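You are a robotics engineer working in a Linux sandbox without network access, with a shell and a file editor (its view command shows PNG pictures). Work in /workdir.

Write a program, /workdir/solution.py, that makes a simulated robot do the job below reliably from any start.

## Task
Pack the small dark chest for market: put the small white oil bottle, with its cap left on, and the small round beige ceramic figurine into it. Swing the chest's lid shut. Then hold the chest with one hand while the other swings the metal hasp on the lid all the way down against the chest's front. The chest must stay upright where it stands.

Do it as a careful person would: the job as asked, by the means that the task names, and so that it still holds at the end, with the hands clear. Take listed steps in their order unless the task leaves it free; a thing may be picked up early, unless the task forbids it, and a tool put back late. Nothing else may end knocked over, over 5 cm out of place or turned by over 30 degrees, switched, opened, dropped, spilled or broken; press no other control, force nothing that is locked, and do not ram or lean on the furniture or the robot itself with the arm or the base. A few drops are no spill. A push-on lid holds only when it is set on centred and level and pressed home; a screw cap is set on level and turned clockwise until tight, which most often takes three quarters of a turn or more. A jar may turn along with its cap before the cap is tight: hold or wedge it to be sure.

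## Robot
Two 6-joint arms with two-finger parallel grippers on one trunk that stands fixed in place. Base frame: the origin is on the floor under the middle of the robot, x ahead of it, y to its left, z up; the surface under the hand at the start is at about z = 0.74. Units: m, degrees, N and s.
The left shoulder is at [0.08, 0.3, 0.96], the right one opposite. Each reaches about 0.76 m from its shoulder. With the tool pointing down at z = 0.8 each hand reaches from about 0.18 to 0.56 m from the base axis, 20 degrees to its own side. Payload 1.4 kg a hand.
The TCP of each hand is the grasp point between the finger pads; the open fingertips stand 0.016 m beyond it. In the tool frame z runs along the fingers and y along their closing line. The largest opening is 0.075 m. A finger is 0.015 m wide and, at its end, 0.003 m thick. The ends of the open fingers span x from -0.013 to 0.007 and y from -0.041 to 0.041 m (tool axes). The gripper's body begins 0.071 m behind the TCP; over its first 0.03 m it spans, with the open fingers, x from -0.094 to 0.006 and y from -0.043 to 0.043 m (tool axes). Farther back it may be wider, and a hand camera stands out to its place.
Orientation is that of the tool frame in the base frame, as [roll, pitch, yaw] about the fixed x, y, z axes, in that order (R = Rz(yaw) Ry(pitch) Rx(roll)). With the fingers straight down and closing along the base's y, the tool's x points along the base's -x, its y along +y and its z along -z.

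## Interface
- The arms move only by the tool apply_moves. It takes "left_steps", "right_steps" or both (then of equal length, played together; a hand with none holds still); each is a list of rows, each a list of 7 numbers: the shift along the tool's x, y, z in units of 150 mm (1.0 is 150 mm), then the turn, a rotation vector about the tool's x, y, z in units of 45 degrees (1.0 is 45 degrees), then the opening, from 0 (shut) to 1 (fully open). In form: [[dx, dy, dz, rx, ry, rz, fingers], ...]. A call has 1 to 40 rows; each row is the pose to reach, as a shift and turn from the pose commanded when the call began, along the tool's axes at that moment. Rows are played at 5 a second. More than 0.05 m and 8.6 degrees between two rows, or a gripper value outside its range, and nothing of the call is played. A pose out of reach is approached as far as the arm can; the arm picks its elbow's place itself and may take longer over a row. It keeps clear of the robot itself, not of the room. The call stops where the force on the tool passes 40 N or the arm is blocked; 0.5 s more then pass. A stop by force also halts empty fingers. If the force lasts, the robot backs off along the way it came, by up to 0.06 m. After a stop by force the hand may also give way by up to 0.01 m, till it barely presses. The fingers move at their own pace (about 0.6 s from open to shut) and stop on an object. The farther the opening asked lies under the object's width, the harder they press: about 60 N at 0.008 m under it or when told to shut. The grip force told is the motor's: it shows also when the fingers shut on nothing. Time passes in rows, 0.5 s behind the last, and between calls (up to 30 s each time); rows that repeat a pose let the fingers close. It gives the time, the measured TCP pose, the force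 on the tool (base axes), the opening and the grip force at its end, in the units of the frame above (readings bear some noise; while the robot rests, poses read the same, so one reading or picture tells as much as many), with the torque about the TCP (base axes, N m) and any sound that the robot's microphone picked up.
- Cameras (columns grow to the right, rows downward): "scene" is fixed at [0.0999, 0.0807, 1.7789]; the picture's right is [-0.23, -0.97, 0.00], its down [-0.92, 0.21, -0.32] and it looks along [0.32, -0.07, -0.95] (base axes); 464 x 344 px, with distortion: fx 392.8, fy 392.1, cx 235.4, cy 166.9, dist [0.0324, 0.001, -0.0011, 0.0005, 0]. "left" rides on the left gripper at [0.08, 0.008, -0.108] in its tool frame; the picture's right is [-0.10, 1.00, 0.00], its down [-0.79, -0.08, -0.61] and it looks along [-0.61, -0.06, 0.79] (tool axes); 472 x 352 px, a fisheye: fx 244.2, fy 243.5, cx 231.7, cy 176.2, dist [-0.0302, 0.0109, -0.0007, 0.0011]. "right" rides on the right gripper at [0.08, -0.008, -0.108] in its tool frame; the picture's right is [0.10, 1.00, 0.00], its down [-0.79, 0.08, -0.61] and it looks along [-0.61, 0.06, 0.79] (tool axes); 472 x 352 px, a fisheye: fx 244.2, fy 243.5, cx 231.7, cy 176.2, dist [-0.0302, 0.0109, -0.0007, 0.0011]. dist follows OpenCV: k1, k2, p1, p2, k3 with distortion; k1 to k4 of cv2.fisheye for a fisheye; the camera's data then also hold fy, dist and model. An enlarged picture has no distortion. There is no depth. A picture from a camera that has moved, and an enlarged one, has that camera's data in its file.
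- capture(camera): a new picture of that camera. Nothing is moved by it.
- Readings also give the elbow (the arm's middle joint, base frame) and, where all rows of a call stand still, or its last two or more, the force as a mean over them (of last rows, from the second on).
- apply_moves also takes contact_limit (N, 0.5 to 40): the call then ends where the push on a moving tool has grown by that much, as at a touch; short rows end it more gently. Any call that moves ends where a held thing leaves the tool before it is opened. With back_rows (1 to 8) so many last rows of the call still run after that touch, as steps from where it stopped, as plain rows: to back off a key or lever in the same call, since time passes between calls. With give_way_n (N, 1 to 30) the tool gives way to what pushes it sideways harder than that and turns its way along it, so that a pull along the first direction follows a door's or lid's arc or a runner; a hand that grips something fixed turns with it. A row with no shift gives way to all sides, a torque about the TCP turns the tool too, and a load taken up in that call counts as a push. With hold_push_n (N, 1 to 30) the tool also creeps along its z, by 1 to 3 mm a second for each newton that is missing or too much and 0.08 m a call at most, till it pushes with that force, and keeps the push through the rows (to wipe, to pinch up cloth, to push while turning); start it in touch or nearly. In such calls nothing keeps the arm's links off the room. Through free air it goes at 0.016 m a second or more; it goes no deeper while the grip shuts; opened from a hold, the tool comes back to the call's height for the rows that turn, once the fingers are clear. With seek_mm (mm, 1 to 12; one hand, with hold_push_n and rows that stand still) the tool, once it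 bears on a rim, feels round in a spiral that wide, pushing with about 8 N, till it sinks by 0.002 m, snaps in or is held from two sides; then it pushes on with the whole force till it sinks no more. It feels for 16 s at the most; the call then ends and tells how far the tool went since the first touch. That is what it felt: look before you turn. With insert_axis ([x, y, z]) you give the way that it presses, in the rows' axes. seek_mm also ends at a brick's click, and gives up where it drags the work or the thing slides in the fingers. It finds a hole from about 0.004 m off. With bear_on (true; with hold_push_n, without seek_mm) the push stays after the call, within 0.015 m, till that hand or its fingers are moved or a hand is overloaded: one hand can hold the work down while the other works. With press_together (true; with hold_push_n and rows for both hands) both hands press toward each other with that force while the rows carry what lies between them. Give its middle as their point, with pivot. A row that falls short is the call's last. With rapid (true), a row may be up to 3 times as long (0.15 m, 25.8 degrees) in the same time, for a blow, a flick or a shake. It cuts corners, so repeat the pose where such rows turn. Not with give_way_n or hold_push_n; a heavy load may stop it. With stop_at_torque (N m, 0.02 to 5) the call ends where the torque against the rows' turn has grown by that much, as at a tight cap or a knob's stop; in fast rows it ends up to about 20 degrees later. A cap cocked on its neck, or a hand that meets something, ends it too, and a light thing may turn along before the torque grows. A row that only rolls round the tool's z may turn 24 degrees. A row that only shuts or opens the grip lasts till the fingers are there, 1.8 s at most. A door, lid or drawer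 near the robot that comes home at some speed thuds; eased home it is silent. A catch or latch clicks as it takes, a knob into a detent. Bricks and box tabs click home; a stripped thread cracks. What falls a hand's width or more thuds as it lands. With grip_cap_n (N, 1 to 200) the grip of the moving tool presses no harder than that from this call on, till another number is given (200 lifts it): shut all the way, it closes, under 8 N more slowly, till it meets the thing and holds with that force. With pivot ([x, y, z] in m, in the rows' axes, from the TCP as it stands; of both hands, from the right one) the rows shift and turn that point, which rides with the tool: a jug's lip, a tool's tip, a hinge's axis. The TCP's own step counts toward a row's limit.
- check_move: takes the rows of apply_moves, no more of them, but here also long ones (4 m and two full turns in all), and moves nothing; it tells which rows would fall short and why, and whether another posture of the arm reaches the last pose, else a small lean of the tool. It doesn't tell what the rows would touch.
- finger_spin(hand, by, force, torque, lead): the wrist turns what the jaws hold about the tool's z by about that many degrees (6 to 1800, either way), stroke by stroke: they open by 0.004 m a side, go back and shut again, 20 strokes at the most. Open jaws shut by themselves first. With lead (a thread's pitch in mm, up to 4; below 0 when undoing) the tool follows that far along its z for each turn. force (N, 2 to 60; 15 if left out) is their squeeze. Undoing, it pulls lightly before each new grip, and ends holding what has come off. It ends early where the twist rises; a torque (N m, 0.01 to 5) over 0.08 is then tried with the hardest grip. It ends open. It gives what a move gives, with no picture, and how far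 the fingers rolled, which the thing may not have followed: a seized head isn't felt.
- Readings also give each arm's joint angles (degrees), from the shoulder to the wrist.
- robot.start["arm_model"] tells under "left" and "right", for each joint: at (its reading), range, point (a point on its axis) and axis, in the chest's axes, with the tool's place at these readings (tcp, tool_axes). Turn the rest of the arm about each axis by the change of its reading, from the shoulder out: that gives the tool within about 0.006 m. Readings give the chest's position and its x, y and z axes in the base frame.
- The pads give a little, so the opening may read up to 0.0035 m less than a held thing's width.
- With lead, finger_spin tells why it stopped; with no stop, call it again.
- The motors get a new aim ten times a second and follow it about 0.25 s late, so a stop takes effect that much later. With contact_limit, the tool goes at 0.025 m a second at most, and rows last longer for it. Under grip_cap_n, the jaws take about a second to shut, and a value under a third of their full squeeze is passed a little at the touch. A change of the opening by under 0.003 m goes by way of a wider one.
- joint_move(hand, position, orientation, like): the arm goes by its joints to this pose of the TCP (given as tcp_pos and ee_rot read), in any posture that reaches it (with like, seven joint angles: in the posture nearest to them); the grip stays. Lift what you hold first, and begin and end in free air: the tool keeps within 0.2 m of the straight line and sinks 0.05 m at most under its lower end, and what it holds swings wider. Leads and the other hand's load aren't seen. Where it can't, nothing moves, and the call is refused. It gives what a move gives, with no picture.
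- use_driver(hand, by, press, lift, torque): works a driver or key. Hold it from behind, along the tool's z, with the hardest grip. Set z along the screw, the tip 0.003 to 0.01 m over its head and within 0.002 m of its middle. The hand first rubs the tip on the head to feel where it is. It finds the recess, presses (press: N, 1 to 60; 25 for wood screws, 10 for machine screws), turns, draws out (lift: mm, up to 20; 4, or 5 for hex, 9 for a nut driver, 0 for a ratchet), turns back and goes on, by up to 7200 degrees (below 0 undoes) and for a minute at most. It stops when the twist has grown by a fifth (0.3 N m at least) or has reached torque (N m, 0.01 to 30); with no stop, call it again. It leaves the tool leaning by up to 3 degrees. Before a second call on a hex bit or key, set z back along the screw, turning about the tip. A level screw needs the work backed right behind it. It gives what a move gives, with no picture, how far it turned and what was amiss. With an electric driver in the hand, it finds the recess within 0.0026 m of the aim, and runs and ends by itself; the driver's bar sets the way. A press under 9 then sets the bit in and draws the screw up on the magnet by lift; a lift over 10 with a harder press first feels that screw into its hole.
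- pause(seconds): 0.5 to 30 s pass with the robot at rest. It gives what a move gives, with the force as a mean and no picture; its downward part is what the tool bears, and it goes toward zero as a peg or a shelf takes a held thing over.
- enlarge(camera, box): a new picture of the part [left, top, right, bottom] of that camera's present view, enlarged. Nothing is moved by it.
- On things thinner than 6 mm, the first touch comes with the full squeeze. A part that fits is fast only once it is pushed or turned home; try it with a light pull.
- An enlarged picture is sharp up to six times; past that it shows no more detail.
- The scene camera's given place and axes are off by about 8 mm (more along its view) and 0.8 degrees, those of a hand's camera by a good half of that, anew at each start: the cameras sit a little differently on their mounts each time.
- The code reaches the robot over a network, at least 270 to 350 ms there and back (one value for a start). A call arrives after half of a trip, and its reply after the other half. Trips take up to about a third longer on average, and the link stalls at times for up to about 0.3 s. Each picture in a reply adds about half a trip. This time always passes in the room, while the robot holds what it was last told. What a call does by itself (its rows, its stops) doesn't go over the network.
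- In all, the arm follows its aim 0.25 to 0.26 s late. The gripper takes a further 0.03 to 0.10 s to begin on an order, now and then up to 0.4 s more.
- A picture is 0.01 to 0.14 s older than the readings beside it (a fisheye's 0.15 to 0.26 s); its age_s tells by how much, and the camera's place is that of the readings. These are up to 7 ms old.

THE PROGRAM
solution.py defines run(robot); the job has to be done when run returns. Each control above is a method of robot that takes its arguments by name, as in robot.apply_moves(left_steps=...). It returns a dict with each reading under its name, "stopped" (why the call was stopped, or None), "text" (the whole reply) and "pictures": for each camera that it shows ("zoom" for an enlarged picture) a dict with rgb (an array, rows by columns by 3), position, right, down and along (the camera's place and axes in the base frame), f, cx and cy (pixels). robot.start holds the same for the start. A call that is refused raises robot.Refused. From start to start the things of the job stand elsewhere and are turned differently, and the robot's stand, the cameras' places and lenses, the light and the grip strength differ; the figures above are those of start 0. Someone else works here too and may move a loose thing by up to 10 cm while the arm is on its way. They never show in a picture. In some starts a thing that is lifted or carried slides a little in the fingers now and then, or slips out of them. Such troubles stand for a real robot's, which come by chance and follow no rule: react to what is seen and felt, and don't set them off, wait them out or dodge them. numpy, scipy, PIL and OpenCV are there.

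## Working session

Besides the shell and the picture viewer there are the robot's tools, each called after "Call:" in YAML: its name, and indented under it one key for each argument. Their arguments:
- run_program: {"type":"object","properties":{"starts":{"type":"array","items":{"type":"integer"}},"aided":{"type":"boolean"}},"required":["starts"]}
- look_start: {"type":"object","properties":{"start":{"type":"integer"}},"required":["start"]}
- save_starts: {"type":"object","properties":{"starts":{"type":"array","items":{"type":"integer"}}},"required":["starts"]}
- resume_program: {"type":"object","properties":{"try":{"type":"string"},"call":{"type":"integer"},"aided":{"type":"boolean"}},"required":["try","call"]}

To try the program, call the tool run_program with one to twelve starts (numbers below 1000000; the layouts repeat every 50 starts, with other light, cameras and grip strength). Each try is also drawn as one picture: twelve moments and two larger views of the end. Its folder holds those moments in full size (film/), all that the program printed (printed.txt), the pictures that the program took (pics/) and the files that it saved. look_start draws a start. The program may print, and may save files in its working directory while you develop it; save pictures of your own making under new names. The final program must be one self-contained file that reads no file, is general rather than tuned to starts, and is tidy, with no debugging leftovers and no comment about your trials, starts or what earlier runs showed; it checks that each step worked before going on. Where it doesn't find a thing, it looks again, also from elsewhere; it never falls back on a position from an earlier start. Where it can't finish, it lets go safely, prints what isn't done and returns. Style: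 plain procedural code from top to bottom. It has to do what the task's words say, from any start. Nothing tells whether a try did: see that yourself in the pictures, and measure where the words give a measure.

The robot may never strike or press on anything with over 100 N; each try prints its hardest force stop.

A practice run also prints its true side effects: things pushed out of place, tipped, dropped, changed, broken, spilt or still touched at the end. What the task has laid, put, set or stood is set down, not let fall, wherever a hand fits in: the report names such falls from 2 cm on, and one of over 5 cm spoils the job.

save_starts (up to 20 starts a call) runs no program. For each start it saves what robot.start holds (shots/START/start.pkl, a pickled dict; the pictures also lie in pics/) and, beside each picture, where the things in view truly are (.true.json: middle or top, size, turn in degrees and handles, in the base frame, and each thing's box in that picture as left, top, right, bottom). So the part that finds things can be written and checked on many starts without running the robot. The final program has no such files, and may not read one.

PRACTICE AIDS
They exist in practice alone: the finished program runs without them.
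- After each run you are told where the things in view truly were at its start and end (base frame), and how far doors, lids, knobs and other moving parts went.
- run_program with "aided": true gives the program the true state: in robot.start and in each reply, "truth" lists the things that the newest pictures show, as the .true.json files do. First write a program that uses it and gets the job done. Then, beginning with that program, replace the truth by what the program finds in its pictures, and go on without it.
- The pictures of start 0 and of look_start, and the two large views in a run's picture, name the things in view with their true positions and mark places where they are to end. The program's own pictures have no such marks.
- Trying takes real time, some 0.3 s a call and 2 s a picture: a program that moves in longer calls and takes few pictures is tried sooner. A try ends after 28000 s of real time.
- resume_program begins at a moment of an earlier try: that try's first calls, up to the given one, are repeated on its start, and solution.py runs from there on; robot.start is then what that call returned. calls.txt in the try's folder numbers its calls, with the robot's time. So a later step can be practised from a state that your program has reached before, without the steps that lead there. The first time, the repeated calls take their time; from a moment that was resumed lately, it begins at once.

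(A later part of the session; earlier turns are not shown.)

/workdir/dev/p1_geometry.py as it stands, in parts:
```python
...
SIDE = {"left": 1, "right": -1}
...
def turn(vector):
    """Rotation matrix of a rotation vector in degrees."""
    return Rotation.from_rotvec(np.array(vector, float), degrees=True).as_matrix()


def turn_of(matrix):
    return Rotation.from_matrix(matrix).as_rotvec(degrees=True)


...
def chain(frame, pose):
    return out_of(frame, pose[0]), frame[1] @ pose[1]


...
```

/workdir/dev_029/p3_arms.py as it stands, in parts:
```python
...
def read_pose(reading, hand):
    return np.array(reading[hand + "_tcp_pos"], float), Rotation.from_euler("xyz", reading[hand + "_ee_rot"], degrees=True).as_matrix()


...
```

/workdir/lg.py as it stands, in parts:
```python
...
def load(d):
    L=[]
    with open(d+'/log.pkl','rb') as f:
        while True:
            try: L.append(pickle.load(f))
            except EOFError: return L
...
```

```bash
cd /workdir && sed -n '150,260p' runs/037_start34/notes.txt; cat dev/tail.py; cat build.py
```

```text
124 t280 !!!!! swinging the hasp down a move ended early: the right hand does not reach that far
127 t289       TRUTH chest [459.9 41.0 740.0] yaw -10.0 tilt 0 bottle [16.7 -36.6 48.0] tilt 0 fig [9.4 10.8 44.0] tilt 0
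128 t295       TRUTH chest [427.1 38.9 740.0] yaw -31.0 tilt 0 bottle [17.0 -36.3 48.0] tilt 0 fig [9.3 11.5 44.0] tilt 0
129 t295 lids ((100 0.0775 16.6) (90 0.0579 10.7) (80 0.13 19.1) (70 0.0902 11) (0 0.127 11.2))
129 t295 scene chest [485.9 66.8 740.0] 0.452 0.13 80
130 t295 lids ((0 0.923 84) (100 0.398 48.2))
131 t295 lids ((100 0.368 44.9) (90 0.241 28) (80 0.364 41.2) (70 0.394 43) (0 0.753 68.6))
131 t295 scene chest [425.4 44.1 740.0] -30.1 0.753 0
131 t295 roles left {'push': 0.0, 'hold': 0.009, 'lower': 0.015, 'swing': 0.002, 'press': 0.002}
133 t309 sight chest right [-1.4 1.1 -2.9] [-2.8 -0.5 1.7] 0.876 63.1
134 t312       TRUTH chest [447.7 80.0 740.0] yaw -19.0 tilt 0 bottle [3.1 -84.7 48.0] tilt 0 fig [5.4 -36.3 44.0] tilt 0
135 t315       TRUTH chest [448.7 80.0 740.0] yaw -19.0 tilt 0 bottle [2.1 -85.0 48.0] tilt 0 fig [4.5 -36.6 44.0] tilt 0
136 t317       TRUTH chest [448.7 81.0 740.0] yaw -19.0 tilt 0 bottle [2.4 -85.9 48.0] tilt 0 fig [4.8 -37.5 44.0] tilt 0
137 t319       TRUTH chest [448.7 81.1 740.0] yaw -18.0 tilt 0 bottle [0.9 -86.1 48.0] tilt 0 fig [4.1 -37.7 44.0] tilt 0
137 t319 go right [-11.0 -1.8 -26.1] 0.58 2
138 t319 sight chest right [11.5 -26.3 -6.6] [-0.797 0.865 1.107] 0.435 21.3
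142 t328 go right [-8.8 -2.4 -21.6] 0.808 2
143 t328 sight chest right [10.9 -26.8 -7.5] [-1.115 1.225 0.560] 0.355 21.3
146 t334       TRUTH chest [449.7 81.1 740.0] yaw -18.0 tilt 0 bottle [-0.0 -86.4 48.0] tilt 0 fig [3.2 -38.0 44.0] tilt 0
147 t336 go right [-10.1 -1.8 -21.4] 0.929 2
148 t336 sight chest right [8.1 -28.2 -7.2] [-1.030 1.151 0.190] 0.338 26.4
150 t342 sight chest left [-11.9 -1.2 6.8] [1.6 -2.6 -10.1] 0.549 57.1
152 t345 sight chest left [-0.9 -6.6 -4.5] [3.6 -2.0 -13.3] 0.764 120
153 t348 go left [-0.155 -0.237 -1.063] 0.39 0
154 t348 sight chest left [-8.0 -7.0 7.4] [-1.5 2.5 -0.6] 0.71 66
155 t350 go left [0.324 0.226 -1.501] 0.183 0
156 t350 sight chest left [0.7 -3.7 -0.8] [-0.088 0.090 -0.297] 0.677 65
157 t352       TRUTH chest [447.7 90.0 740.0] yaw -19.0 tilt 0 bottle [6.3 -94.1 48.0] tilt 0 fig [8.7 -45.7 44.0] tilt 0
158 t354       TRUTH chest [448.7 90.0 740.0] yaw -19.0 tilt 0 bottle [5.4 -94.4 48.0] tilt 0 fig [7.7 -46.0 44.0] tilt 0
160 t358 go right [-7.8 0.1 -21.1] 1.01 2
161 t359 bear right 0 [-4.5 0.0 -11.6] [-0.800 0.200 1.000]
162 t361 bear right 8 [-5.9 0.0 -16.6] [-2.000 -1.200 -0.400]
163 t362 bear right 16 [-7.1 -0.2 -19.3] [-0.2 0.3 -2.3]
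164 t364 bear right 24 [-7.7 -0.7 -22.0] [-1.6 -0.8 -3.1]
164 t364 !!!!! swinging the hasp down the right hand does not come to bear on the chest
169 t380 lids ((100 0.115 14.5) (90 0.0515 5.88) (80 0.0809 8.82) (70 0.123 13.5) (0 0.623 60.4))
169 t380 scene chest [436.7 69.0 740.0] -18.8 0.623 0
169 t380 roles left {'push': 0.0, 'hold': 0.008, 'lower': 0.008, 'swing': 0.011, 'press': 0.013}
171 t388 sight chest right [-2.9 -23.1 2.3] [0.1 1.7 2.8] 0.825 51.9
172 t391       TRUTH chest [457.9 133.1 740.0] yaw -9.0 tilt 0 bottle [-13.5 -137.9 48.0] tilt 0 fig [-2.8 -90.6 44.0] tilt 0
173 t393       TRUTH chest [458.9 134.2 740.0] yaw -8.0 tilt 0 bottle [-16.8 -138.9 48.0] tilt 0 fig [-5.2 -91.8 44.0] tilt 0
175 t397 go right [-9.8 -2.4 -21.7] 0.39 2
176 t397 sight chest right [16.8 -23.9 -9.0] [-1.137 -0.544 1.209] 0.444 20.4
180 t405 go right [-7.4 -2.7 -21.5] 0.476 2
181 t405 sight chest right [14.5 -24.7 -8.6] [-1.034 -0.780 1.475] 0.406 19.1
185 t413 go right [-9.5 -2.6 -21.1] 0.564 2
186 t413 sight chest right [-1.6 -33.0 -6.2] [-3.6 -0.5 1.0] 0.368 31.6
188 t420 sight chest left [-5.1 -20.4 5.9] [-1.008 -1.705 1.417] 0.804 89.2
189 t422 go left [-0.7 0.9 -3.4] 0.601 0
190 t422 sight chest left [1.7 -7.3 -1.6] [1.030 -0.413 0.069] 0.778 85.6
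191 t424 go left [1.479 -0.150 0.305] 0.252 0
192 t424 sight chest left [1.497 0.051 0.855] [0.098 0.246 -0.111] 0.785 85.6
193 t427       TRUTH chest [457.9 138.2 740.0] yaw -8.0 tilt 0 bottle [-15.2 -142.7 48.0] tilt 0 fig [-3.7 -95.6 44.0] tilt 0
194 t429       TRUTH chest [458.9 139.2 740.0] yaw -8.0 tilt 0 bottle [-16.1 -143.8 48.0] tilt 0 fig [-4.5 -96.7 44.0] tilt 0
196 t433 go right [-9.5 -0.4 -21.4] 0.583 2
197 t434       TRUTH chest [458.9 140.2 740.0] yaw -8.0 tilt 0 bottle [-15.9 -144.8 48.0] tilt 0 fig [-4.4 -97.7 44.0] tilt 0
197 t434 bear right 0 [-7.6 0.2 -8.0] [-3.4 -2.1 3.0]
198 t435       TRUTH chest [460.0 141.3 740.0] yaw -7.0 tilt 0 bottle [-19.3 -145.7 48.0] tilt 0 fig [-7.0 -98.9 44.0] tilt 0
198 t435 bear right 8 [-6.8 1.0 -8.1] [-2.8 -2.1 1.6]
199 t437 bear right 16 [-7.1 0.5 -13.3] [-1.500 -1.300 1.200]
200 t438 bear right 24 [-7.1 0.7 -14.8] [-0.700 -0.900 0.500]
200 t438 !!!!! swinging the hasp down the right hand does not come to bear on the chest
203 t450 SOUND right hand out of reach, approached as far as the arm can: row 22 (row 22: the arm would meet the robot's body; short by 0.015 m and 2.0 degrees)
203 t450 !!!!! swinging the hasp down a move ended early: the right hand does not reach that far
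205 t453 lids ((100 0.0762 13.6) (90 0.0654 10.4) (80 0.0579 8.11) (70 0.0459 5.28) (0 0.421 49.7))
205 t453 scene chest [451.9 113.5 740.0] -7.19 0.421 0
206 t453 lids ((0 0.902 116) (100 0.384 76.1))
207 t453 lids ((100 0.31 58.3) (90 0.306 52) (80 0.313 52) (70 0.333 55) (0 0.8 96.8))
207 t453 scene chest [455.3 144.0 740.0] -6.73 0.8 0
207 t453 roles left {'push': 0.0, 'hold': 0.002, 'lower': 0.01, 'swing': 0.012, 'press': 0.015}
209 t467 sight chest right [4.2 23.8 -3.6] [1.3 -0.0 -4.6] 0.827 37.2
210 t470 go right [-1.071 0.463 0.206] 0.355 0
211 t470 sight chest right [1.2 -2.9 -0.7] [-0.046 0.172 0.334] 0.789 43.4
213 t475 sight chest left [10.7 54.3 -7.1] [-0.3 -0.1 12.1] 0.827 145
214 t478 go left [-1.1 1.1 -3.6] 0.894 0
215 t478 sight chest left [1.9 -1.5 -3.7] [0.014 -0.038 -0.112] 0.807 92
216 t480 go left [-0.632 -0.757 -0.006] 0.11 0
217 t480 sight chest left [-0.473 -0.580 0.299] [0.024 -0.081 -0.052] 0.797 84.5
219 t484 go right [2.5 -1.2 1.9] 0.78 1
220 t485 bear right 0 [3.1 0.7 16.5] [0.0 -2.4 4.9]
221 t488       TRUTH chest [457.9 142.2 740.0] yaw -8.0 tilt 0 bottle [-14.7 -146.6 48.0] tilt 0 fig [-3.1 -99.6 44.0] tilt 0
221 t488 squeeze 0.0598 1.8 [3.1 1.7 21.0] [-1.3 -2.7 4.7]
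224 t498 go left [-0.812 0.291 -1.102] 0.198 0
225 t498 sight chest left [3.4 -2.7 -6.7] [1.599 -0.766 -0.055] 0.633 104
227 t505 bear left -3 [-1.407 -0.108 -0.660] [-3.6 -0.8 1.1]
228 t506 bear left -1 [-3.9 -0.6 -0.9] [-4.7 -0.7 -0.6]
229 t507 bear left 1 [-5.9 -0.9 -0.9] [-5.3 0.8 2.2]
231 t511 SOUND right hand out of reach, approached as far as the arm can: row 1 (row 1: the arm can't take that pose from this posture; short by 0.0 m and 5.0 degrees)
231 t511 !!!!! swinging the hasp down a move ended early: the right hand does not reach that far
234 t520       TRUTH chest [445.7 123.2 740.0] yaw -17.0 tilt 0 bottle [14.6 -125.5 48.0] tilt 0 fig [18.6 -77.2 44.0] tilt 0
235 t527       TRUTH chest [417.9 125.6 740.0] yaw -35.0 tilt 0 bottle [76.8 -100.8 48.0] tilt 0 fig [65.7 -53.6 44.0] tilt 0
236 t527 lids ((100 0.043 9.85) (90 0.0552 11.3) (80 0.0644 10.9) (70 0.0591 9.16) (0 0.14 18.2))
236 t527 scene chest [441.1 130.0 740.0] -1.6 0.14 0
237 t527 lids ((0 0.892 87.4) (100 0.352 43))
238 t527 lids ((100 0.33 39.3) (90 0.358 42.3) (80 0.413 47.1) (70 0.421 46.8) (0 0.828 81.1))
238 t527 scene chest [413.4 127.5 740.0] -34.9 0.828 0
238 t527 roles left {'push': 0.0, 'hold': 0.009, 'lower': 0.022, 'swing': 0.001, 'press': 0.001}
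240 t542 sight chest right [-2.4 -4.1 -1.4] [-3.8 -1.1 2.2] 0.752 73
241 t545       TRUTH chest [438.5 164.6 740.0] yaw -24.0 tilt 0 bottle [53.2 -157.5 48.0] tilt 0 fig [51.3 -109.1 44.0] tilt 0
242 t548       TRUTH chest [440.5 166.7 740.0] yaw -23.0 tilt 0 bottle [49.4 -161.2 48.0] tilt 0 fig [48.4 -112.7 44.0] tilt 0
243 t550       TRUTH chest [440.5 167.7 740.0] yaw -23.0 tilt 0 bottle [49.8 -162.1 48.0] tilt 0 fig [48.8 -113.6 44.0] tilt 0
244 t552       TRUTH chest [441.6 168.8 740.0] yaw -22.0 tilt 0 bottle [46.4 -164.3 48.0] tilt 0 fig [46.2 -115.9 44.0] tilt 0
244 t552 go right [-6.5 -0.3 -25.5] 0.691 2
245 t552 sight chest right [7.8 -28.4 -6.9] [-0.5 1.0 2.0] 0.433 22.5
249 t560 go right [-5.6 -0.2 -24.8] 0.403 2
250 t560 sight chest right [6.7 -28.8 -6.7] [-0.351 0.969 1.905] 0.446 22.3
252 t565       TRUTH chest [442.6 169.8 740.0] yaw -22.0 tilt 0 bottle [45.8 -165.6 48.0] tilt 0 fig [45.7 -117.2 44.0] tilt 0
254 t569 go right [-5.5 -1.0 -23.3] 0.191 2
255 t569 sight chest right [11.1 -28.0 -8.1] [-0.573 1.392 1.382] 0.367 24.6
257 t576 sight chest left [-13.9 -7.9 -1.2] [3.4 0.4 -15.4] 0.677 78.5
258 t578 go left [0.240 -1.744 1.061] 0.277 0


import pickle, time
DEV = SimpleNamespace(n=0, shown=0, log=[], state=None, t=0.0)
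def fmt(a):
    if isinstance(a, (tuple, list)): return '(' + ' '.join(fmt(x) for x in a) + ')'
    if isinstance(a, np.ndarray): return '[' + ' '.join(('%.1f' if abs(a).max() > 2 else '%.3f') % x for x in a.ravel()) + ']'
    if isinstance(a, (float, np.floating)): return '%.3g' % a
    return str(a)
HALT = None
class Halt(Exception): pass
def halt(name):
    if name == HALT: raise Halt
def note(*a):
    open('notes.txt', 'a').write('%d t%.0f ' % (DEV.n, DEV.t) + ' '.join(fmt(x) for x in a) + '\n')
def show(pic, outline, pose, hidden):
    im = (255 * (pic['rgb'] / 255.) ** .65).astype('uint8')
    if hidden is not None: im[hidden, 0] = np.minimum(255, im[hidden, 0].astype(int) + 30)
    if pose is not None:
        for p in draw_outline(pic, outline, pose, hidden)[1]: cv2.circle(im, tuple(np.round(p * 8).astype(int)), 7, (0, 255, 0), -1, cv2.LINE_AA, 3)
    cv2.putText(im, str(DEV.n), (4, 20), 0, .7, (255, 255, 0), 2)
    cv2.imwrite('v%03d.jpg' % DEV.n, im[..., ::-1])
_sight_thing = sight_thing
def sight_thing(rig, *a, **k):
    pickle.dump((DEV.n + 1, a, k), open('sights.pkl', 'ab'))
    return _sight_thing(rig, *a, **k)
class watched:
    def __init__(s, robot):
        s.rb = robot; s.start = robot.start; s.Refused = robot.Refused; s.rig = None; s.T = {}; s.last = {}
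        s.keep('start', {}, robot.start)
    def keep(s, name, k, r):
        state = None if s.rig is None else {a: b for a, b in vars(s.rig).items() if a not in ('robot', 'reading')}
        pickle.dump((DEV.n, name, k, dict(r, pictures={}) if name == 'apply_moves' else r, state), open('log.pkl', 'ab'))
        DEV.t = r.get('time', DEV.t)
        for l in r.get('text', '').split('\n'):
            if 'heard' in l or 'out of reach' in l: note('SOUND', l[:250])
        if r.get('stopped'): note('STOP', r['stopped'])
        s.T.update({t['name']: t for t in r.get('truth', [])})
        if 'small dark chest' in s.T:
            c = s.T['small dark chest']; R = yaw(c['yaw'] + 90); C = (np.array([*c['centre'][:2], TABLE]) + R @ [0.006, 0, 0], R)
            now = {'chest': '%s yaw %s tilt %s' % (fmt(C[0] * 1000), c['yaw'] + 90, c['tilt'])}
            for n, key in (('small oil bottle', 'bottle'), ('cream hen figurine', 'fig')):
                if n in s.T: now[key] = '%s tilt %s' % (fmt(into(C, s.T[n]['centre']) * 1000), s.T[n]['tilt'])
            for n in ('chest lid', 'chest hasp'):
                if n in s.T: now[n[6:]] = str(s.T[n]['now'])
            new = {a: b for a, b in now.items() if s.last.get(a) != b}; s.last = now
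            if new: note('      TRUTH', *[a + ' ' + b for a, b in new.items()])
    def __getattr__(s, name):
        def call(**k):
            r = getattr(s.rb, name)(**k); DEV.n += 1; s.keep(name, k, r)
            return r
        return call
import glob,sys
src=''.join(open(f).read() for f in sorted(glob.glob('/workdir/dev/p[0-9]_*.py')))
if sys.argv[1:]==['final']: src=''.join(l for l in src.splitlines(True) if not l.rstrip().endswith('# DEV'))
else: src+=open('/workdir/dev/tail.py').read()
compile(src,'solution.py','exec'); open('/workdir/solution.py','w').write(src); print(len(src.splitlines()),'lines')
```

```bash
cd /workdir && cat lg.py; python3 lg.py runs/037_start34 111 140 1 | cut -c1-420
```

```text
from v1 import *
def load(d):
    L=[]
    with open(d+'/log.pkl','rb') as f:
        while True:
            try: L.append(pickle.load(f))
            except EOFError: return L
def rigs(L):
    "yield (n,name,k,r,rig) with rig as it was at the call"
    reading=L[0][3]
    for n,name,k,r,st in L:
        if 'left_tcp_pos' in r: reading=r
        if st is not None: yield n,name,k,r,SimpleNamespace(reading=reading,**st)
def ht(C,R): z=C[1].T@R[:,2]; return '%4.0f/%3.0f'%(heading_of(z),np.degrees(np.arccos(-z[2])))
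if __name__=='__main__':
    L=load(sys.argv[1]); a,b=int(sys.argv[2]),int(sys.argv[3])
    for n,name,k,r,rig in rigs(L):
        if a<=n<=b and name=='apply_moves':
            for h in SIDE:
                if h+'_steps' in k:
                    P=true_pose(rig,h); print(n,h,len(k[h+'_steps']),'t',r['time'],(into(rig.chest,P[0])*1000).round(1),ht(rig.chest,P[1]),'F',r[h+'_wrist_force'],'o',r[h+'_opening'],joints_for(h,read_pose(r,h)).round())
                    if len(sys.argv)>4:
                        for row in k[h+'_steps']:
                            Q=chain(rig.command[h],(np.array(row[:3])*.15,turn(np.array(row[3:6])*45))); print('     ',(into(rig.chest,Q[0]+rig.drift[h][0])*1000).round(1),ht(rig.chest,Q[1]@rig.drift[h][1]))
111 right 6 t 252.0 [ 44.  -50.7 150.8]   69/ 80 F [2.2, -0.9, 2.5] o 0.0749 [ 20.  44.  95. -41.  48.  50.]
      [ 55.3 -52.8 154.8]   69/ 80
      [ 51.1 -51.9 151.3]   69/ 80
      [ 46.8 -51.  147.8]   69/ 79
      [ 42.3 -50.1 144.3]   70/ 79
      [ 37.8 -49.2 140.9]   70/ 79
      [ 37.8 -49.2 140.9]   70/ 79
112 right 2 t 253.3 [ 43.4 -50.7 151.3]   69/ 80 F [2.6, 0.0, -0.3] o 0.0749 [ 20.  44.  95. -41.  48.  50.]
      [ 34.  -47.7 143.8]   71/ 79
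      [ 34.  -47.7 143.8]   71/ 79
113 right 2 t 254.5 [ 42.9 -50.4 151.5]   69/ 80 F [3.4, -0.2, 0.2] o 0.0749 [ 20.  44.  95. -40.  48.  50.]
      [ 30.8 -46.4 143.4]   72/ 79
      [ 30.8 -46.4 143.4]   72/ 79
114 right 4 t 256.1 [ 42.  -48.7 150.8]   69/ 82 F [0.1, -1.3, 4.9] o 0.0749 [ 20.  45.  95. -44.  48.  50.]
      [ 30.6 -45.7 137.9]   72/ 80
      [ 29.2 -45.5 132.3]   72/ 80
      [ 27.8 -45.2 126.7]   72/ 80
      [ 27.8 -45.2 126.7]   72/ 80
115 right 6 t 259.1 [ 41.5 -47.  155.3]   70/ 83 F [1.2, -0.1, 3.9] o 0.0608 [ 20.  45.  95. -46.  49.  50.]
      [ 27.8 -45.2 126.7]   72/ 80
      [ 27.8 -45.2 126.7]   72/ 80
      [ 27.8 -45.2 126.7]   72/ 80
      [ 27.8 -45.2 126.7]   72/ 80
      [ 27.8 -45.2 126.7]   72/ 80
      [ 27.8 -45.2 126.7]   72/ 80
116 left 19 t 263.8 [-86.1   6.7 127.1]  -34/ 59 F [-2.2, 1.5, 2.8] o 0.0 [-33.  13. 132. -22.  -3.   0.]
      [-93.9   9.2 196.4]  -35/ 57
      [-94.9   9.3 191. ]  -35/ 57
      [-95.9   9.4 185.5]  -35/ 57
      [-96.7   9.6 180.1]  -35/ 57
      [-97.6   9.8 174.7]  -35/ 57
      [-98.4  10.  169.3]  -35/ 57
      [-101.4    9.6  165. ]  -35/ 57
      [-103.8   10.   160.8]  -35/ 57
      [-105.3   10.1  156.1]  -35/ 57
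      [-106.8   10.1  151.4]  -35/ 57
      [-107.1   10.2  146.5]  -35/ 57
      [-107.3   10.2  141.6]  -35/ 57
      [-105.4   11.5  136.8]  -35/ 57
      [-104.8   10.9  132. ]  -35/ 57
      [-100.4    9.6  129.8]  -35/ 58
      [-95.5   7.9 128. ]  -35/ 58
      [-91.5   7.6 124.9]  -35/ 58
      [-88.1   7.6 121.2]  -35/ 58
      [-88.1   7.6 121.2]  -35/ 58
117 left 10 t 266.6 [-130.1   10.   140.2]  -35/ 58 F [2.9, -2.2, -1.5] o 0.0 [-37.   3. 139. -17.  -0.  -2.]
      [-95.1   6.3 129.5]  -35/ 59
      [-98.8   7.6 132.3]  -35/ 58
      [-102.5    9.   135.1]  -35/ 58
      [-106.1   10.4  137.9]  -35/ 58
      [-111.1   10.1  139. ]  -35/ 58
      [-116.3    9.9  139.8]  -35/ 58
      [-121.8    9.9  140.3]  -35/ 58
      [-127.5   10.   140.5]  -35/ 58
      [-133.4   10.3  140.4]  -35/ 58
      [-133.4   10.3  140.4]  -35/ 58
118 left 4 t 268.2 [-122.1    6.8   92.8]  -35/ 55 F [-3.2, 1.0, 1.6] o 0.0 [-37.  16. 137. -26.  -0.  -3.]
      [-125.7    7.6  124.2]  -35/ 57
      [-122.5    7.3  108.2]  -35/ 56
      [-120.8    5.9   91.7]  -35/ 55
      [-120.8    5.9   91.7]  -35/ 55
120 left 18 t 273.8 [-89.4   6.9  89.7]  -35/ 55 F [-3.3, 0.5, 2.2] o 0.0 [-32.  19. 129. -19.  -5.   1.]
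      [-120.1    4.    91.7]  -35/ 57
      [-120.4    4.9   93.8]  -35/ 56
      [-120.7    5.8   95.8]  -35/ 56
      [-118.     5.8   98.6]  -35/ 56
      [-115.2    5.9  101.4]  -35/ 56
      [-112.5    5.9  104.3]  -35/ 56
      [-109.8    6.   107.1]  -35/ 56
      [-107.     6.   109.9]  -35/ 56
      [-104.3    6.1  112.7]  -35/ 56
      [-102.1    6.   105.8]  -35/ 55
      [-100.1    6.   103.3]  -35/ 55
      [-98.1   6.  100.7]  -35/ 55
      [-96.1   6.   98.2]  -35/ 55
      [-93.5   6.1  96.2]  -35/ 55
      [-90.9   6.1  94.3]  -35/ 55
      [-88.3   6.1  92.3]  -35/ 55
      [-85.7   6.1  90.4]  -35/ 55
      [-85.7   6.1  90.4]  -35/ 55
121 left 3 t 275.3 [-82.2   6.4  85.5]  -36/ 55 F [-6.8, 1.5, 2.8] o 0.0 [-31.  21. 127. -19.  -6.   2.]
      [-81.1   6.   87.9]  -35/ 55
      [-76.3   6.3  85.7]  -35/ 55
      [-76.3   6.3  85.7]  -35/ 55
122 left 2 t 276.5 [-81.3   6.4  84.5]  -36/ 55 F [-6.7, 2.0, 4.5] o 0.0 [-31.  21. 127. -19.  -6.   2.]
      [-71.8   7.5  85.6]  -34/ 56
      [-71.8   7.5  85.6]  -34/ 56
123 left 4 t 278.2 [-120.7    8.4   92.2]  -34/ 56 F [2.8, -0.5, -1.5] o 0.0 [-36.  14. 136. -22.  -0.  -1.]
      [-93.4   8.2  89.9]  -34/ 56
      [-107.5    8.6   92.2]  -34/ 56
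      [-121.7    9.    94.4]  -34/ 56
      [-121.7    9.    94.4]  -34/ 56
124 right 6 t 279.9 [ 42.9 -48.  157.2]   69/ 83 F [-1.5, -0.3, 0.2] o 0.0751 [ 20.  45.  95. -46.  49.  50.]
      [ 27.8 -45.2 126.7]   72/ 80
      [ 27.8 -45.2 126.7]   72/ 80
      [ 27.8 -45.2 126.7]   72/ 80
      [ 27.8 -45.2 126.7]   72/ 80
      [ 27.8 -45.2 126.7]   72/ 80
      [ 27.8 -45.2 126.7]   72/ 80
125 left 4 t 281.5 [-147.1   26.5  116.1]  -34/ 56 F [2.4, -0.2, -0.8] o 0.0 [-36.   2. 142. -17.  -0.  -1.]
      [-132.5   15.9  100.2]  -33/ 55
      [-141.6   22.1  107.5]  -33/ 55
      [-150.8   28.3  114.9]  -33/ 55
      [-150.8   28.3  114.9]  -33/ 55
126 left 23 t 287.0 [-249.2  454.4  219.2]   44/ 19 F [-0.8, -2.1, -1.8] o 0.0 [ 55.  -2. 101.  66.  -5.   9.]
      [-146.8   25.2  145.7]  -33/ 56
      [-147.2   25.5  171.9]  -33/ 56
      [-147.6   25.8  198. ]  -33/ 56
      [-148.    26.2  224.1]  -33/ 56
      [-156.1   58.2  217.3]  -29/ 53
      [-164.2   82.4  217.2]  -27/ 51
      [-170.6  108.9  217.2]  -23/ 49
      [-177.   135.2  217.2]  -19/ 47
      [-179.   161.2  223.6]  -15/ 46
      [-184.8  187.8  223.5]  -11/ 44
      [-182.4  214.8  219.4]   -7/ 40
      [-179.6  241.8  219.5]   -3/ 38
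      [-182.6  261.6  219.6]   -0/ 36
      [-185.6  281.4  219.7]    2/ 35
      [-188.6  301.3  219.7]    5/ 33
      [-200.3  328.1  219.8]   10/ 30
      [-213.   356.5  219.6]   17/ 28
      [-224.9  379.8  219.6]   23/ 26
      [-236.7  403.2  219.7]   29/ 23
      [-242.7  429.6  219.7]   37/ 21
      [-249.   456.4  219.6]   45/ 19
      [-249.   456.4  219.6]   45/ 19
      [-249.   456.4  219.6]   45/ 19
127 right 4 t 288.7 [ 21.7 -77.7 153.2]   69/ 87 F [3.6, 3.5, 0.9] o 0.0751 [ 17.  44. 104. -60.  51.  51.]
      [ 37.1 -61.9 161.5]   70/ 83
      [ 32.4 -74.3 163. ]   70/ 83
      [ 27.7 -86.6 164.5]   70/ 83
      [ 27.7 -86.6 164.5]   70/ 83
128 right 27 t 295.0 [-264.1 -583.   189.7]  -45/ 20 F [-1.3, 4.3, -2.0] o 0.0751 [-60. -14. 111.  61.   9. -19.]
      [ 26.6 -85.2 186.5]   69/ 87
      [ 25.9 -85.4 208.9]   69/ 87
      [ 25.2 -85.6 231.3]   69/ 87
      [ -6.7 -78.1 224.2]   66/ 83
      [-32.9 -78.5 223.3]   64/ 80
      [ -43.  -106.1  222.6]   61/ 76
      [ -54.7 -131.4  222. ]   58/ 73
      [ -66.4 -156.6  221.4]   55/ 69
      [ -78.1 -181.7  220.9]   53/ 65
      [ -89.8 -206.8  220.5]   50/ 62
      [ -98.8 -231.6  224.3]   47/ 59
      [-109.3 -256.8  226.1]   43/ 55
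      [-121.  -281.9  225.8]   40/ 51
      [-132.7 -306.9  225.6]   37/ 48
      [-144.3 -331.8  225.4]   33/ 44
      [-155.8 -356.7  225.4]   29/ 41
      [-167.  -381.8  222.2]   25/ 37
      [-178.1 -406.8  218.7]   22/ 33
      [-189.4 -431.7  218.9]   16/ 30
      [-200.7 -456.6  219.1]    9/ 27
      [-211.9 -481.6  219.2]    1/ 24
      [-223.1 -506.5  219.3]   -8/ 22
      [-232.9 -533.2  219.6]  -20/ 20
      [-241.2 -562.6  220.6]  -34/ 20
      [-252.6 -587.9  220.7]  -47/ 20
      [-252.6 -587.9  220.7]  -47/ 20
      [-252.6 -587.9  220.7]  -47/ 20
132 right 31 t 309.4 [  54.9 -108.9  147.8]   70/ 70 F [-1.3, -0.8, 4.6] o 0.0751 [ 22.  13. 138. -45.  17.  49.]
      [  96.8 -594.9  210. ]  -16/ 19
      [  96.4 -594.7  226.6]  -17/ 20
      [  82.8 -560.3  218.5]   -1/ 19
      [  74.2 -534.2  218.4]    7/ 20
      [  83.6 -510.9  219.9]   13/ 23
      [  86.3 -484.6  219.9]   20/ 25
      [  83.9 -464.1  219.9]   24/ 26
      [  81.5 -443.6  220. ]   28/ 27
      [  79.2 -424.2  219.7]   30/ 28
      [  71.4 -405.2  219.5]   33/ 30
      [  63.4 -385.4  219.5]   36/ 31
      [  55.5 -365.6  219.5]   39/ 33
      [  35.8 -344.1  218.2]   43/ 31
      [  20.2 -320.8  219. ]   46/ 31
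      [   9.5 -296.9  216.1]   49/ 32
      [  -2.3 -273.8  216. ]   51/ 33
      [ -10.8 -247.5  220.1]   54/ 40
      [ -19.1 -220.9  216.5]   56/ 44
      [ -27.5 -194.5  215.7]   59/ 49
      [ -35.9 -168.2  215.6]   61/ 53
      [ -35.2 -148.   222.8]   62/ 55
      [ -35.8 -131.1  222.7]   63/ 57
      [ -37.2 -114.2  222.4]   65/ 59
      [-37.9 -97.5 222.1]   66/ 60
      [  -5.4 -104.1  214.4]   66/ 62
      [  19.2 -104.2  214.5]   67/ 64
      [  46.2 -100.9  221.4]   69/ 68
      [  71.1 -101.2  221.2]   70/ 70
      [  68.3 -104.7  193.9]   70/ 69
      [  68.  -104.9  173.3]   70/ 69
      [  68.  -104.9  173.3]   70/ 69
134 right 6 t 312.3 [ 54.4 -50.3 137.1]   70/ 68 F [-2.4, -2.7, 1.7] o 0.075 [ 29.  22. 127. -43.   9.  54.]
      [ 58.3 -90.5 153. ]   71/ 69
      [ 60.2 -77.6 156.7]   71/ 69
      [ 62.2 -64.4 162.6]   70/ 69
      [ 64.2 -51.3 168.3]   70/ 69
      [ 66.2 -38.2 174.1]   70/ 70
      [ 66.2 -38.2 174.1]   70/ 70
135 right 8 t 314.7 [ 54.3 -50.  145.2]   70/ 69 F [-0.8, -0.2, -4.6] o 0.075 [ 29.  21. 127. -43.   9.  55.]
      [ 62.5 -45.4 158.6]   70/ 70
      [ 63.8 -44.5 164. ]   70/ 70
      [ 65.1 -43.7 169.3]   70/ 71
      [ 66.3 -42.8 174.7]   70/ 71
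      [ 67.6 -42.  180. ]   70/ 71
      [ 68.9 -41.1 185.4]   70/ 71
      [ 70.2 -40.3 190.7]   70/ 72
      [ 70.2 -40.3 190.7]   70/ 72
136 right 7 t 317.0 [ 54.7 -50.2 145.6]   70/ 69 F [0.1, -0.7, -3.3] o 0.075 [ 28.  21. 127. -43.   9.  54.]
      [ 64.5 -46.5 165.9]   70/ 71
      [ 66.1 -45.5 170.8]   70/ 71
      [ 67.6 -44.6 175.6]   70/ 71
      [ 69.2 -43.6 180.5]   70/ 71
      [ 70.7 -42.6 185.4]   70/ 71
      [ 72.2 -41.6 190.3]   70/ 72
      [ 72.2 -41.6 190.3]   70/ 72
137 right 7 t 319.2 [ 55.5 -49.9 147.5]   70/ 70 F [-0.9, -0.2, -4.6] o 0.0751 [ 28.  21. 127. -43.  10.  54.]
      [ 64.9 -46.8 166.1]   70/ 71
      [ 66.4 -45.7 170.9]   70/ 71
      [ 67.9 -44.7 175.8]   70/ 71
      [ 69.4 -43.7 180.6]   70/ 71
      [ 70.8 -42.7 185.4]   70/ 72
      [ 72.3 -41.7 190.2]   70/ 72
      [ 72.3 -41.7 190.2]   70/ 72
139 right 3 t 321.7 [ 55.6 -49.4 150.5]   70/ 70 F [-0.6, -0.1, -2.7] o 0.0751 [ 28.  21. 127. -44.  10.  54.]
      [ 68.3 -44.5 177. ]   70/ 72
      [ 72.5 -41.6 190.6]   70/ 72
      [ 72.5 -41.6 190.6]   70/ 72
140 right 6 t 323.8 [ 56.7 -49.4 150.1]   70/ 70 F [-0.3, 0.6, -4.1] o 0.0751 [ 28.  21. 127. -44.  10.  54.]
      [ 66.4 -46.1 171.2]   70/ 72
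      [ 68.1 -45.  176. ]   70/ 72
      [ 69.8 -44.  180.7]   70/ 72
      [ 71.6 -42.9 185.4]   70/ 72
      [ 73.3 -41.8 190.2]   70/ 72
      [ 73.3 -41.8 190.2]   70/ 72
```

```bash
cd /workdir && cat > t40.py <<'EOF'
from lg import *
L=load('runs/037_start34')
for n,name,k,r,st in L:
    if n in (114,115,124,127): print(n,r['text'][:1500]); print()
EOF
python3 t40.py; grep -l "out of reach" runs/*/notes.txt | head -50; grep -h "out of reach" runs/*/notes.txt | sed 's/.*SOUND//' | cut -c1-220 | sort | uniq -c | sort -rn | head -40
```

```text
114 time: 256.1
left_tcp_pos: [0.388, 0.0758, 0.9224]
left_ee_rot: [-177.6, 54.6, 146.1]
left_wrist_force: [-1.9, 1.0, -0.2]
left_wrist_torque: [0.0, 0.05, 0.06]
left_opening: 0.0
left_finger_force: 41.4
left_joint angles: [33.1, -2.5, 0.0, 136.2, -8.4, 86.9, -0.5]
left_elbow: [0.0663, 0.295, 1.2231]
right_tcp_pos: [0.5011, 0.0192, 0.9073]
right_ee_rot: [94.8, 35.8, 161.5]
right_wrist_force: [0.1, -1.3, 4.9]
right_wrist_torque: [0.1, 0.1, -0.02]
right_opening: 0.0749
right_finger_force: 0.1
right_joint angles: [20.3, 45.2, 0.0, 108.9, -58.2, 41.8, 49.7]
right_elbow: [0.2543, -0.2288, 1.1482]
right joints allow a turn about the tool's z of: [60.0, -160.0]
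chest position: [-0.0, 0.0, 0.9601]
chest axes: [[1.0, 0.0, 0.0], [0.0, 1.0, 0.0], [0.0, 0.0, 1.0]]

115 time: 259.1
left_tcp_pos: [0.3885, 0.0758, 0.923]
left_ee_rot: [-177.6, 54.7, 146.1]
left_wrist_force: [-3.0, 1.4, 0.1]
left_mean force: [-2.57, 1.08, 0.02]
left_wrist_torque: [0.0, 0.05, 0.04]
left_opening: 0.0
left_finger_force: 40.9
left_joint angles: [33.1, -2.5, 0.0, 136.2, -8.4, 86.9, -0.5]
left_elbow: [0.0663, 0.295, 1.2231]
right_tcp_pos: [0.5006, 0.0209, 0.9118]
right_ee_rot: [93.4, 36.9, 161.4]
right_wrist_force: [1.2, -0.1, 3.9]
right_mean force: [-0.15, -1.79, 4.67]
right_wrist_torque: [0.07, 0.14, 0.07]
right_opening: 0.0608
right_finger_force: 2.9
right_joint angles: [20.4, 45.3, 0.0, 108.7, -59.8, 41.2, 49.9]
right_elbow: [0.2559, -0.2289, 1.1475]
right joints allow a turn about the tool's z of: [60.0, -160.0]
chest position: [-0.0, 0.0, 0.9601]
chest axes: [[1.0, 0.0, 0.0], [0.0, 1.0, 0.0], [0.0, 0.0, 1.0]]

124 time: 279.9
left_tcp_pos: [0.3603, 0.0782, 0.8155]
left_ee_rot: [-178.4, 52.1, 145.5]
left_wrist_force: [2.9, -1.0, -1.4]
left_mean force: [2.62, -1.05, -1.38]
left_wrist_torque: [0.0, 0.05, -0.08]
left_opening: 0.0
left_finger_force: 41.0
left_joint angles: [36.2, 14.0, 0.0, 149.6, -35.7, 89.7, 1.0]
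left_elbow: [0.1272, 0.2492, 1.2181]
right_tcp_pos: [0.502, 0.0199, 0.9137]
right_ee_rot: [93.3, 37.1, 160.9]
right_wrist_force: [-1.5, -0.3, 0.2]
right_mean force: [-0.91, -0.57, -0.03]
right_wrist_torque: [0.05, -0.06, -0.02]
right_opening: 0.0751
right_finger_force: 0.0
right_joint angles: [20.3, 45.1, 0.0, 108.7, -59.8, 41.4, 49.8]
right_elbow: [0.2501, -0.2271, 1.1428]
right hand out of reach, approached as far as the arm can: row 1 (row 1: the arm can't take that pose from this posture; short by 0.0 m and 5.0 degrees)
right joints allow a turn about the tool's z of: [60.0, -160.0]
chest position: [-0.0, 0.0, 0.9601]
chest axes: [[1.0, 0.0, 0.0], [0.0, 1.0, 0.0], [0.0, 0.0, 1.0]]

127 time: 288.7
left_tcp_pos: [0.2294, 0.5235, 0.9425]
left_ee_rot: [-177.2, 15.7, -134.6]
left_wrist_force: [-1.8, -2.3, -1.0]
left_wrist_torque: [0.02, -0.06, -0.05]
left_opening: 0.0
left_finger_force: 40.8
left_joint angles: [-54.6, -2.1, 0.0, 114.5, 52.5, 84.7, -8.9]
left_elbow: [0.0641, 0.3055, 1.2248]
right_tcp_pos: [0.4809, -0.0099, 0.9097]
right_ee_rot: [89.0, 40.4, 158.1]
right_wrist_force: [3.6, 3.5, 0.9]
right_wrist_torque: [-0.01, 0.03, -0.07]
right_opening: 0.0751
right_finger_force: 0.1
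right_joint angles: [17.4, 44.2, 0.0, 118.0, -73.3, 38.7, 50.5]
right_elbow: [0.2534, -0.2368, 1.15]
right joints allow a turn about the tool's z of: [60.0, -160.0]
chest position: [-0.0, 0.0, 0.9601]
chest axes: [[1.0, 0.0, 0.0], [0.0, 1.0, 0.0], [0.0, 0.0, 1.0]]

runs/015_start2/notes.txt
runs/016_start6/notes.txt
runs/017_start10/notes.txt
runs/017_start2/notes.txt
runs/017_start8/notes.txt
runs/017_start9/notes.txt
runs/037_start34/notes.txt
      2  right hand out of reach, approached as far as the arm can: row 1 (row 1: the arm can't take that pose from this posture; short by 0.0 m and 5.0 degrees)
      2  left hand out of reach, approached as far as the arm can: row 7 (row 7: the arm would meet the robot's body; short by 0.007 m and 1.0 degrees)
      2  left hand out of reach, approached as far as the arm can: row 10 (row 10: the arm would meet the robot's body; short by 0.004 m and 1.0 degrees)
      1  right hand out of reach, approached as far as the arm can: row 9 (row 9: the arm would meet the robot's body; short by 0.027 m and 5.0 degrees)
      1  right hand out of reach, approached as far as the arm can: row 9 (row 9: the arm would meet the robot's body; short by 0.027 m and 3.0 degrees)
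      1  right hand out of reach, approached as far as the arm can: row 9 (row 9: the arm would meet the robot's body; short by 0.026 m and 3.0 degrees)
      1  right hand out of reach, approached as far as the arm can: row 8 (row 8: the arm would meet the robot's body; short by 0.026 m and 6.0 degrees)
      1  right hand out of reach, approached as far as the arm can: row 8 (row 8: the arm would meet the robot's body; short by 0.024 m and 5.0 degrees)
      1  right hand out of reach, approached as far as the arm can: row 8 (row 8: the arm would meet the robot's body; short by 0.017 m and 3.0 degrees)
      1  right hand out of reach, approached as far as the arm can: row 8 (row 8: the arm would meet the robot's body; short by 0.003 m and 0.0 degrees)
      1  right hand out of reach, approached as far as the arm can: row 7 (row 7: the arm would meet the robot's body; short by 0.015 m and 3.0 degrees)
      1  right hand out of reach, approached as far as the arm can: row 7 (row 7: the arm would meet the robot's body; short by 0.01 m and 2.0 degrees)
      1  right hand out of reach, approached as far as the arm can: row 7 (row 7: the arm would meet the robot's body; short by 0.007 m and 1.0 degrees)
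      1  right hand out of reach, approached as far as the arm can: row 22 (row 22: the arm would meet the robot's body; short by 0.015 m and 2.0 degrees)
      1  left hand out of reach, approached as far as the arm can: row 9 (row 9: the arm would meet the robot's body; short by 0.031 m and 4.0 degrees)
      1  left hand out of reach, approached as far as the arm can: row 9 (row 9: the arm would meet the robot's body; short by 0.024 m and 3.0 degrees)
      1  left hand out of reach, approached as far as the arm can: row 9 (row 9: the arm would meet the robot's body; short by 0.022 m and 3.0 degrees)
      1  left hand out of reach, approached as far as the arm can: row 9 (row 9: the arm would meet the robot's body; short by 0.019 m and 2.0 degrees)
      1  left hand out of reach, approached as far as the arm can: row 9 (row 9: the arm would meet the robot's body; short by 0.014 m and 2.0 degrees)
      1  left hand out of reach, approached as far as the arm can: row 9 (row 9: the arm would meet the robot's body; short by 0.012 m and 2.0 degrees)
      1  left hand out of reach, approached as far as the arm can: row 9 (row 9: the arm would meet the robot's body; short by 0.01 m and 2.0 degrees)
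      1  left hand out of reach, approached as far as the arm can: row 8 (row 8: the arm would meet the robot's body; short by 0.028 m and 3.0 degrees)
      1  left hand out of reach, approached as far as the arm can: row 8 (row 8: the arm would meet the robot's body; short by 0.014 m and 2.0 degrees)
      1  left hand out of reach, approached as far as the arm can: row 8 (row 8: the arm would meet the robot's body; short by 0.011 m and 1.0 degrees)
      1  left hand out of reach, approached as far as the arm can: row 8 (row 8: the arm would meet the robot's body; short by 0.008 m and 1.0 degrees)
      1  left hand out of reach, approached as far as the arm can: row 8 (row 8: the arm would meet the robot's body; short by 0.007 m and 1.0 degrees)
      1  left hand out of reach, approached as far as the arm can: row 8 (row 8: the arm would meet the robot's body; short by 0.003 m and 0.0 degrees)
      1  left hand out of reach, approached as far as the arm can: row 7 (row 7: the arm would meet the robot's body; short by 0.021 m and 2.0 degrees)
      1  left hand out of reach, approached as far as the arm can: row 7 (row 7: the arm would meet the robot's body; short by 0.014 m and 2.0 degrees)
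      1  left hand out of reach, approached as far as the arm can: row 3 (row 3: the arm would meet the robot's body; short by 0.028 m and 6.0 degrees)
      1  left hand out of reach, approached as far as the arm can: row 12 (row 12: the arm would meet the robot's body; short by 0.02 m and 4.0 degrees)
      1  left hand out of reach, approached as far as the arm can: row 11 (row 11: the arm would meet the robot's body; short by 0.025 m and 5.0 degrees)
      1  left hand out of reach, approached as far as the arm can: row 11 (row 11: the arm would meet the robot's body; short by 0.023 m and 5.0 degrees)
```

```bash
cd /workdir && cat > t41.py <<'EOF'
from lg import *
import re
def step(c,row): return chain(c,(np.array(row[:3])*.15,turn(np.array(row[3:6])*45)))
def err(a,b): return '%s %s'%(((a[0]-b[0])*1000).round(0),turn_of(a[1]@b[1].T).round(1))
for d in sys.argv[1:]:
    L=load(d); print(d)
    for h in SIDE:
        c=read_pose(L[0][3],h); alt=None
        for n,name,k,r,st in L:
            if name!='apply_moves' or h+'_steps' not in k: continue
            c=step(c,k[h+'_steps'][-1]); 
            if alt is not None: alt=step(alt,k[h+'_steps'][-1])
            P=read_pose(r,h)
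            oor=[l for l in r['text'].split('\n') if h+' hand out of reach' in l]
            if oor or r['stopped'] or (alt is not None and n-n0<16):
                print(n,h,len(k[h+'_steps']),'pure',err(P,c),'alt',err(P,alt) if alt is not None else '',(oor[0][55:] if oor else '')[:110],r['stopped'] or '')
            if oor or r['stopped']: alt=P; n0=n
EOF
python3 t41.py runs/037_start34 | head -40;  python3 t41.py runs/015_start2 runs/016_start6 runs/017_start10 | cut -c1-260| head -70
```

```text
runs/037_start34
124 right 6 pure [15. -3. 31.] [ 2.2 -4.8 -2.1] alt  an: row 1 (row 1: the arm can't take that pose from this posture; short by 0.0 m and 5.0 degrees) 
127 right 4 pure [ 7.  6. 17.] [ 4.3 -8.3 -2.4] alt [ -6.   9. -11.] [ 2.  -3.5 -0.4]  
128 right 27 pure [-23.   9. -45.] [ 2.9 -5.  -1.6] alt [-11.   5. -31.] [ 0.7 -0.2  0.5]  
132 right 31 pure [-4.  3. -5.] [ 2.5 -5.3 -1.9] alt [-13.   3. -26.] [ 0.3 -0.5  0.2]  
134 right 6 pure [ -5.  -7. -12.] [ 0.9 -4.  -2. ] alt [-16.  -5. -37.] [-1.3  0.8  0. ]  
135 right 8 pure [ -8.  -3. -20.] [ 0.7 -2.9 -2.1] alt [-19.  -0. -46.] [-1.5  1.9 -0.1]  
136 right 7 pure [ -9.  -1. -19.] [ 1.1 -2.7 -2. ] alt [-19.   1. -45.] [-1.1  2.1  0.1]  
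137 right 7 pure [ -8.  -1. -17.] [ 1.3 -3.2 -1.8] alt [-19.   1. -43.] [-1.   1.6  0.3]  
139 right 3 pure [ -8.  -1. -15.] [ 1.3 -3.8 -1.5] alt [-19.   2. -40.] [-0.9  1.   0.5]  
203 right 29 pure [ 28. 159. -46.] [ 16.4 -15.1  10.2] alt [ 39. 155. -33.] [ 13.5 -10.9  12.6] an: row 22 (row 22: the arm would meet the robot's body; short by 0.015 m and 2.0 degrees) 
204 right 10 pure [ 38. 137. -98.] [ 17.3 -15.3  10.4] alt [0. 3. 1.] [ 0.9 -0.2  0.2]  
208 right 29 pure [ -7. 240. 141.] [ 16.8 -16.1  10.3] alt [ 0.  2. 12.] [ 0.5 -1.  -0. ]  
210 right 4 pure [-11. 240. 151.] [ 17.2 -15.8   9.7] alt [ 0. -1. 11.] [ 0.9 -0.6 -0.5]  
218 right 6 pure [ -1. 242. 150.] [ 17.5 -16.6   9.6] alt [ 6. -1. 17.] [ 1.3 -1.3 -0.6]  
231 right 6 pure [ 10. 244. 171.] [ 19.7 -20.7   8.6] alt [14. -1. 40.] [ 4.  -5.  -1.8] an: row 1 (row 1: the arm can't take that pose from this posture; short by 0.0 m and 5.0 degrees) 
234 right 4 pure [  3. 242. 139.] [ 21.4 -23.3   8.1] alt [ -7.   7. -14.] [ 2.  -2.3 -0.6]  
235 right 29 pure [  11.  131. -153.] [ 19.7 -19.9   8.9] alt [ -7.   4. -25.] [-0.1  0.8  0.4]  
239 right 34 pure [ -4. 219.  88.] [ 19.6 -20.2   9. ] alt [-10.   3. -26.] [-0.2  0.4  0.4]  
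241 right 6 pure [-12. 222. 106.] [ 17.5 -18.5   8.9] alt [-15.  -6. -42.] [-2.4  2.   0.3]  
242 right 9 pure [-19. 223. 103.] [ 17.9 -18.2   8.7] alt [-17.  -0. -47.] [-2.   2.4  0.2]  
243 right 7 pure [-19. 224. 105.] [ 18.3 -18.5   8.9] alt [-17.   1. -45.] [-1.6  2.1  0.4]  
244 right 6 pure [-18. 225. 107.] [ 18.6 -19.    9. ] alt [-16.   2. -43.] [-1.4  1.6  0.5]  
246 right 3 pure [-18. 224. 106.] [ 18.2 -18.9   8.9] alt [-16.   1. -44.] [-1.7  1.7  0.3]  
runs/015_start2
120 left 25 pure [  50. -311.    2.] [ -3.3 -37.1 -56. ] alt  n: row 12 (row 12: the arm would meet the robot's body; short by 0.02 m and 4.0 degrees) 
121 left 16 pure [ 305. -450. -121.] [  -6.5  -74.4 -111.7] alt [  50. -310.    2.] [ -3.4 -37.2 -55.7] n: row 3 (row 3: the arm would meet the robot's body; short by 0.028 m and 6.0 degrees) 
runs/016_start6
14 right 34 pure [-317. -281.   54.] [  9.9  27.2 -73. ] alt  an: row 9 (row 9: the arm would meet the robot's body; short by 0.026 m and 3.0 degrees) 
15 right 11 pure [-322. -511.  -36.] [ 10.6  27.4 -72.1] alt [-1.  4. -2.] [ 0.7 -0.4  0.7]  
19 right 34 pure [-159. -671.  131.] [  20.1   54.4 -144.6] alt [-314. -280.   54.] [ 10.2  26.8 -71.7] an: row 9 (row 9: the arm would meet the robot's body; short by 0.027 m and 3.0 degrees) 
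20 right 11 pure [  67. -960.   47.] [  20.6   55.4 -143.9] alt [-1.  6. -5.] [ 0.9 -0.3  0.2]  
24 right 35 pure [ 183. -658.  380.] [-16.5 -44.  117.1] alt [-312. -280.   48.] [ 10.   27.1 -72.5] an: row 8 (row 8: the arm would meet the robot's body; short by 0.003 m and 0.0 degrees) 
runs/017_start10
7 right 30 pure [-301. -244.   56.] [-12.2  31.5 -81.9] alt  an: row 9 (row 9: the arm would meet the robot's body; short by 0.027 m and 5.0 degrees) 
8 right 11 pure [-454. -446.   -5.] [-13.   32.  -81.5] alt [-2.  5. -4.] [-0.1  0.8  0.4]  
12 right 30 pure [ -84. -597.   -2.] [ 21.3 -63.3 165.9] alt [-296. -271.   50.] [-11.2  31.2 -86.5] an: row 8 (row 8: the arm would meet the robot's body; short by 0.024 m and 5.0 degrees) 
13 right 9 pure [ -29. -882. -123.] [ 22.5 -64.3 165.8] alt [-6.  6. -2.] [0.7 0.6 0.6]  
17 right 30 pure [ 224. -384.  153.] [  9.9 -30.8  81.1] alt [-304. -259.   54.] [-11.1  32.  -85.1] an: row 8 (row 8: the arm would meet the robot's body; short by 0.017 m and 3.0 degrees) 
18 right 11 pure [ 427. -487.   86.] [ 10.9 -30.4  81.6] alt [-2.  5. -1.] [0.4 0.8 0.7]  
22 right 30 pure [   8. -157.  388.] [-2.3 -1.6 -4.9] alt [-295. -272.   55.] [ -9.4  28.5 -86.5] an: row 8 (row 8: the arm would meet the robot's body; short by 0.026 m and 6.0 degrees) 
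23 right 9 pure [  -8. -153.  392.] [-2.1 -1.1 -4.5] alt [-3.  8. -4.] [0.3 0.4 0.4]  
27 right 30 pure [-261. -459.  435.] [-14.4  30.7 -92.4] alt [-295. -276.   51.] [ -9.9  30.2 -88.5] an: row 7 (row 7: the arm would meet the robot's body; short by 0.007 m and 1.0 degrees) 
28 right 9 pure [-383. -656.  383.] [-14.5  31.7 -91.6] alt [-2.  6. -3.] [0.8 0.7 0.6]  
32 right 30 pure [  41. -737.  395.] [ 18.6 -56.9 157.1] alt [-293. -280.   52.] [ -8.1  28.2 -88.8] an: row 7 (row 7: the arm would meet the robot's body; short by 0.01 m and 2.0 degrees) 
33 right 9 pure [  126. -1003.   284.] [ 19.7 -57.7 157.3] alt [-1.  6. -3.] [0.6 0.4 0.7]  
37 right 30 pure [ 302. -483.  576.] [  3.8 -27.8  69.2] alt [-291. -284.   51.] [ -8.2  27.1 -89.3] an: row 7 (row 7: the arm would meet the robot's body; short by 0.015 m and 3.0 degrees) 
38 right 9 pure [ 462. -547.  537.] [  5.1 -27.9  69.6] alt [-2.  5. -2.] [1.  0.6 0.7]  
```

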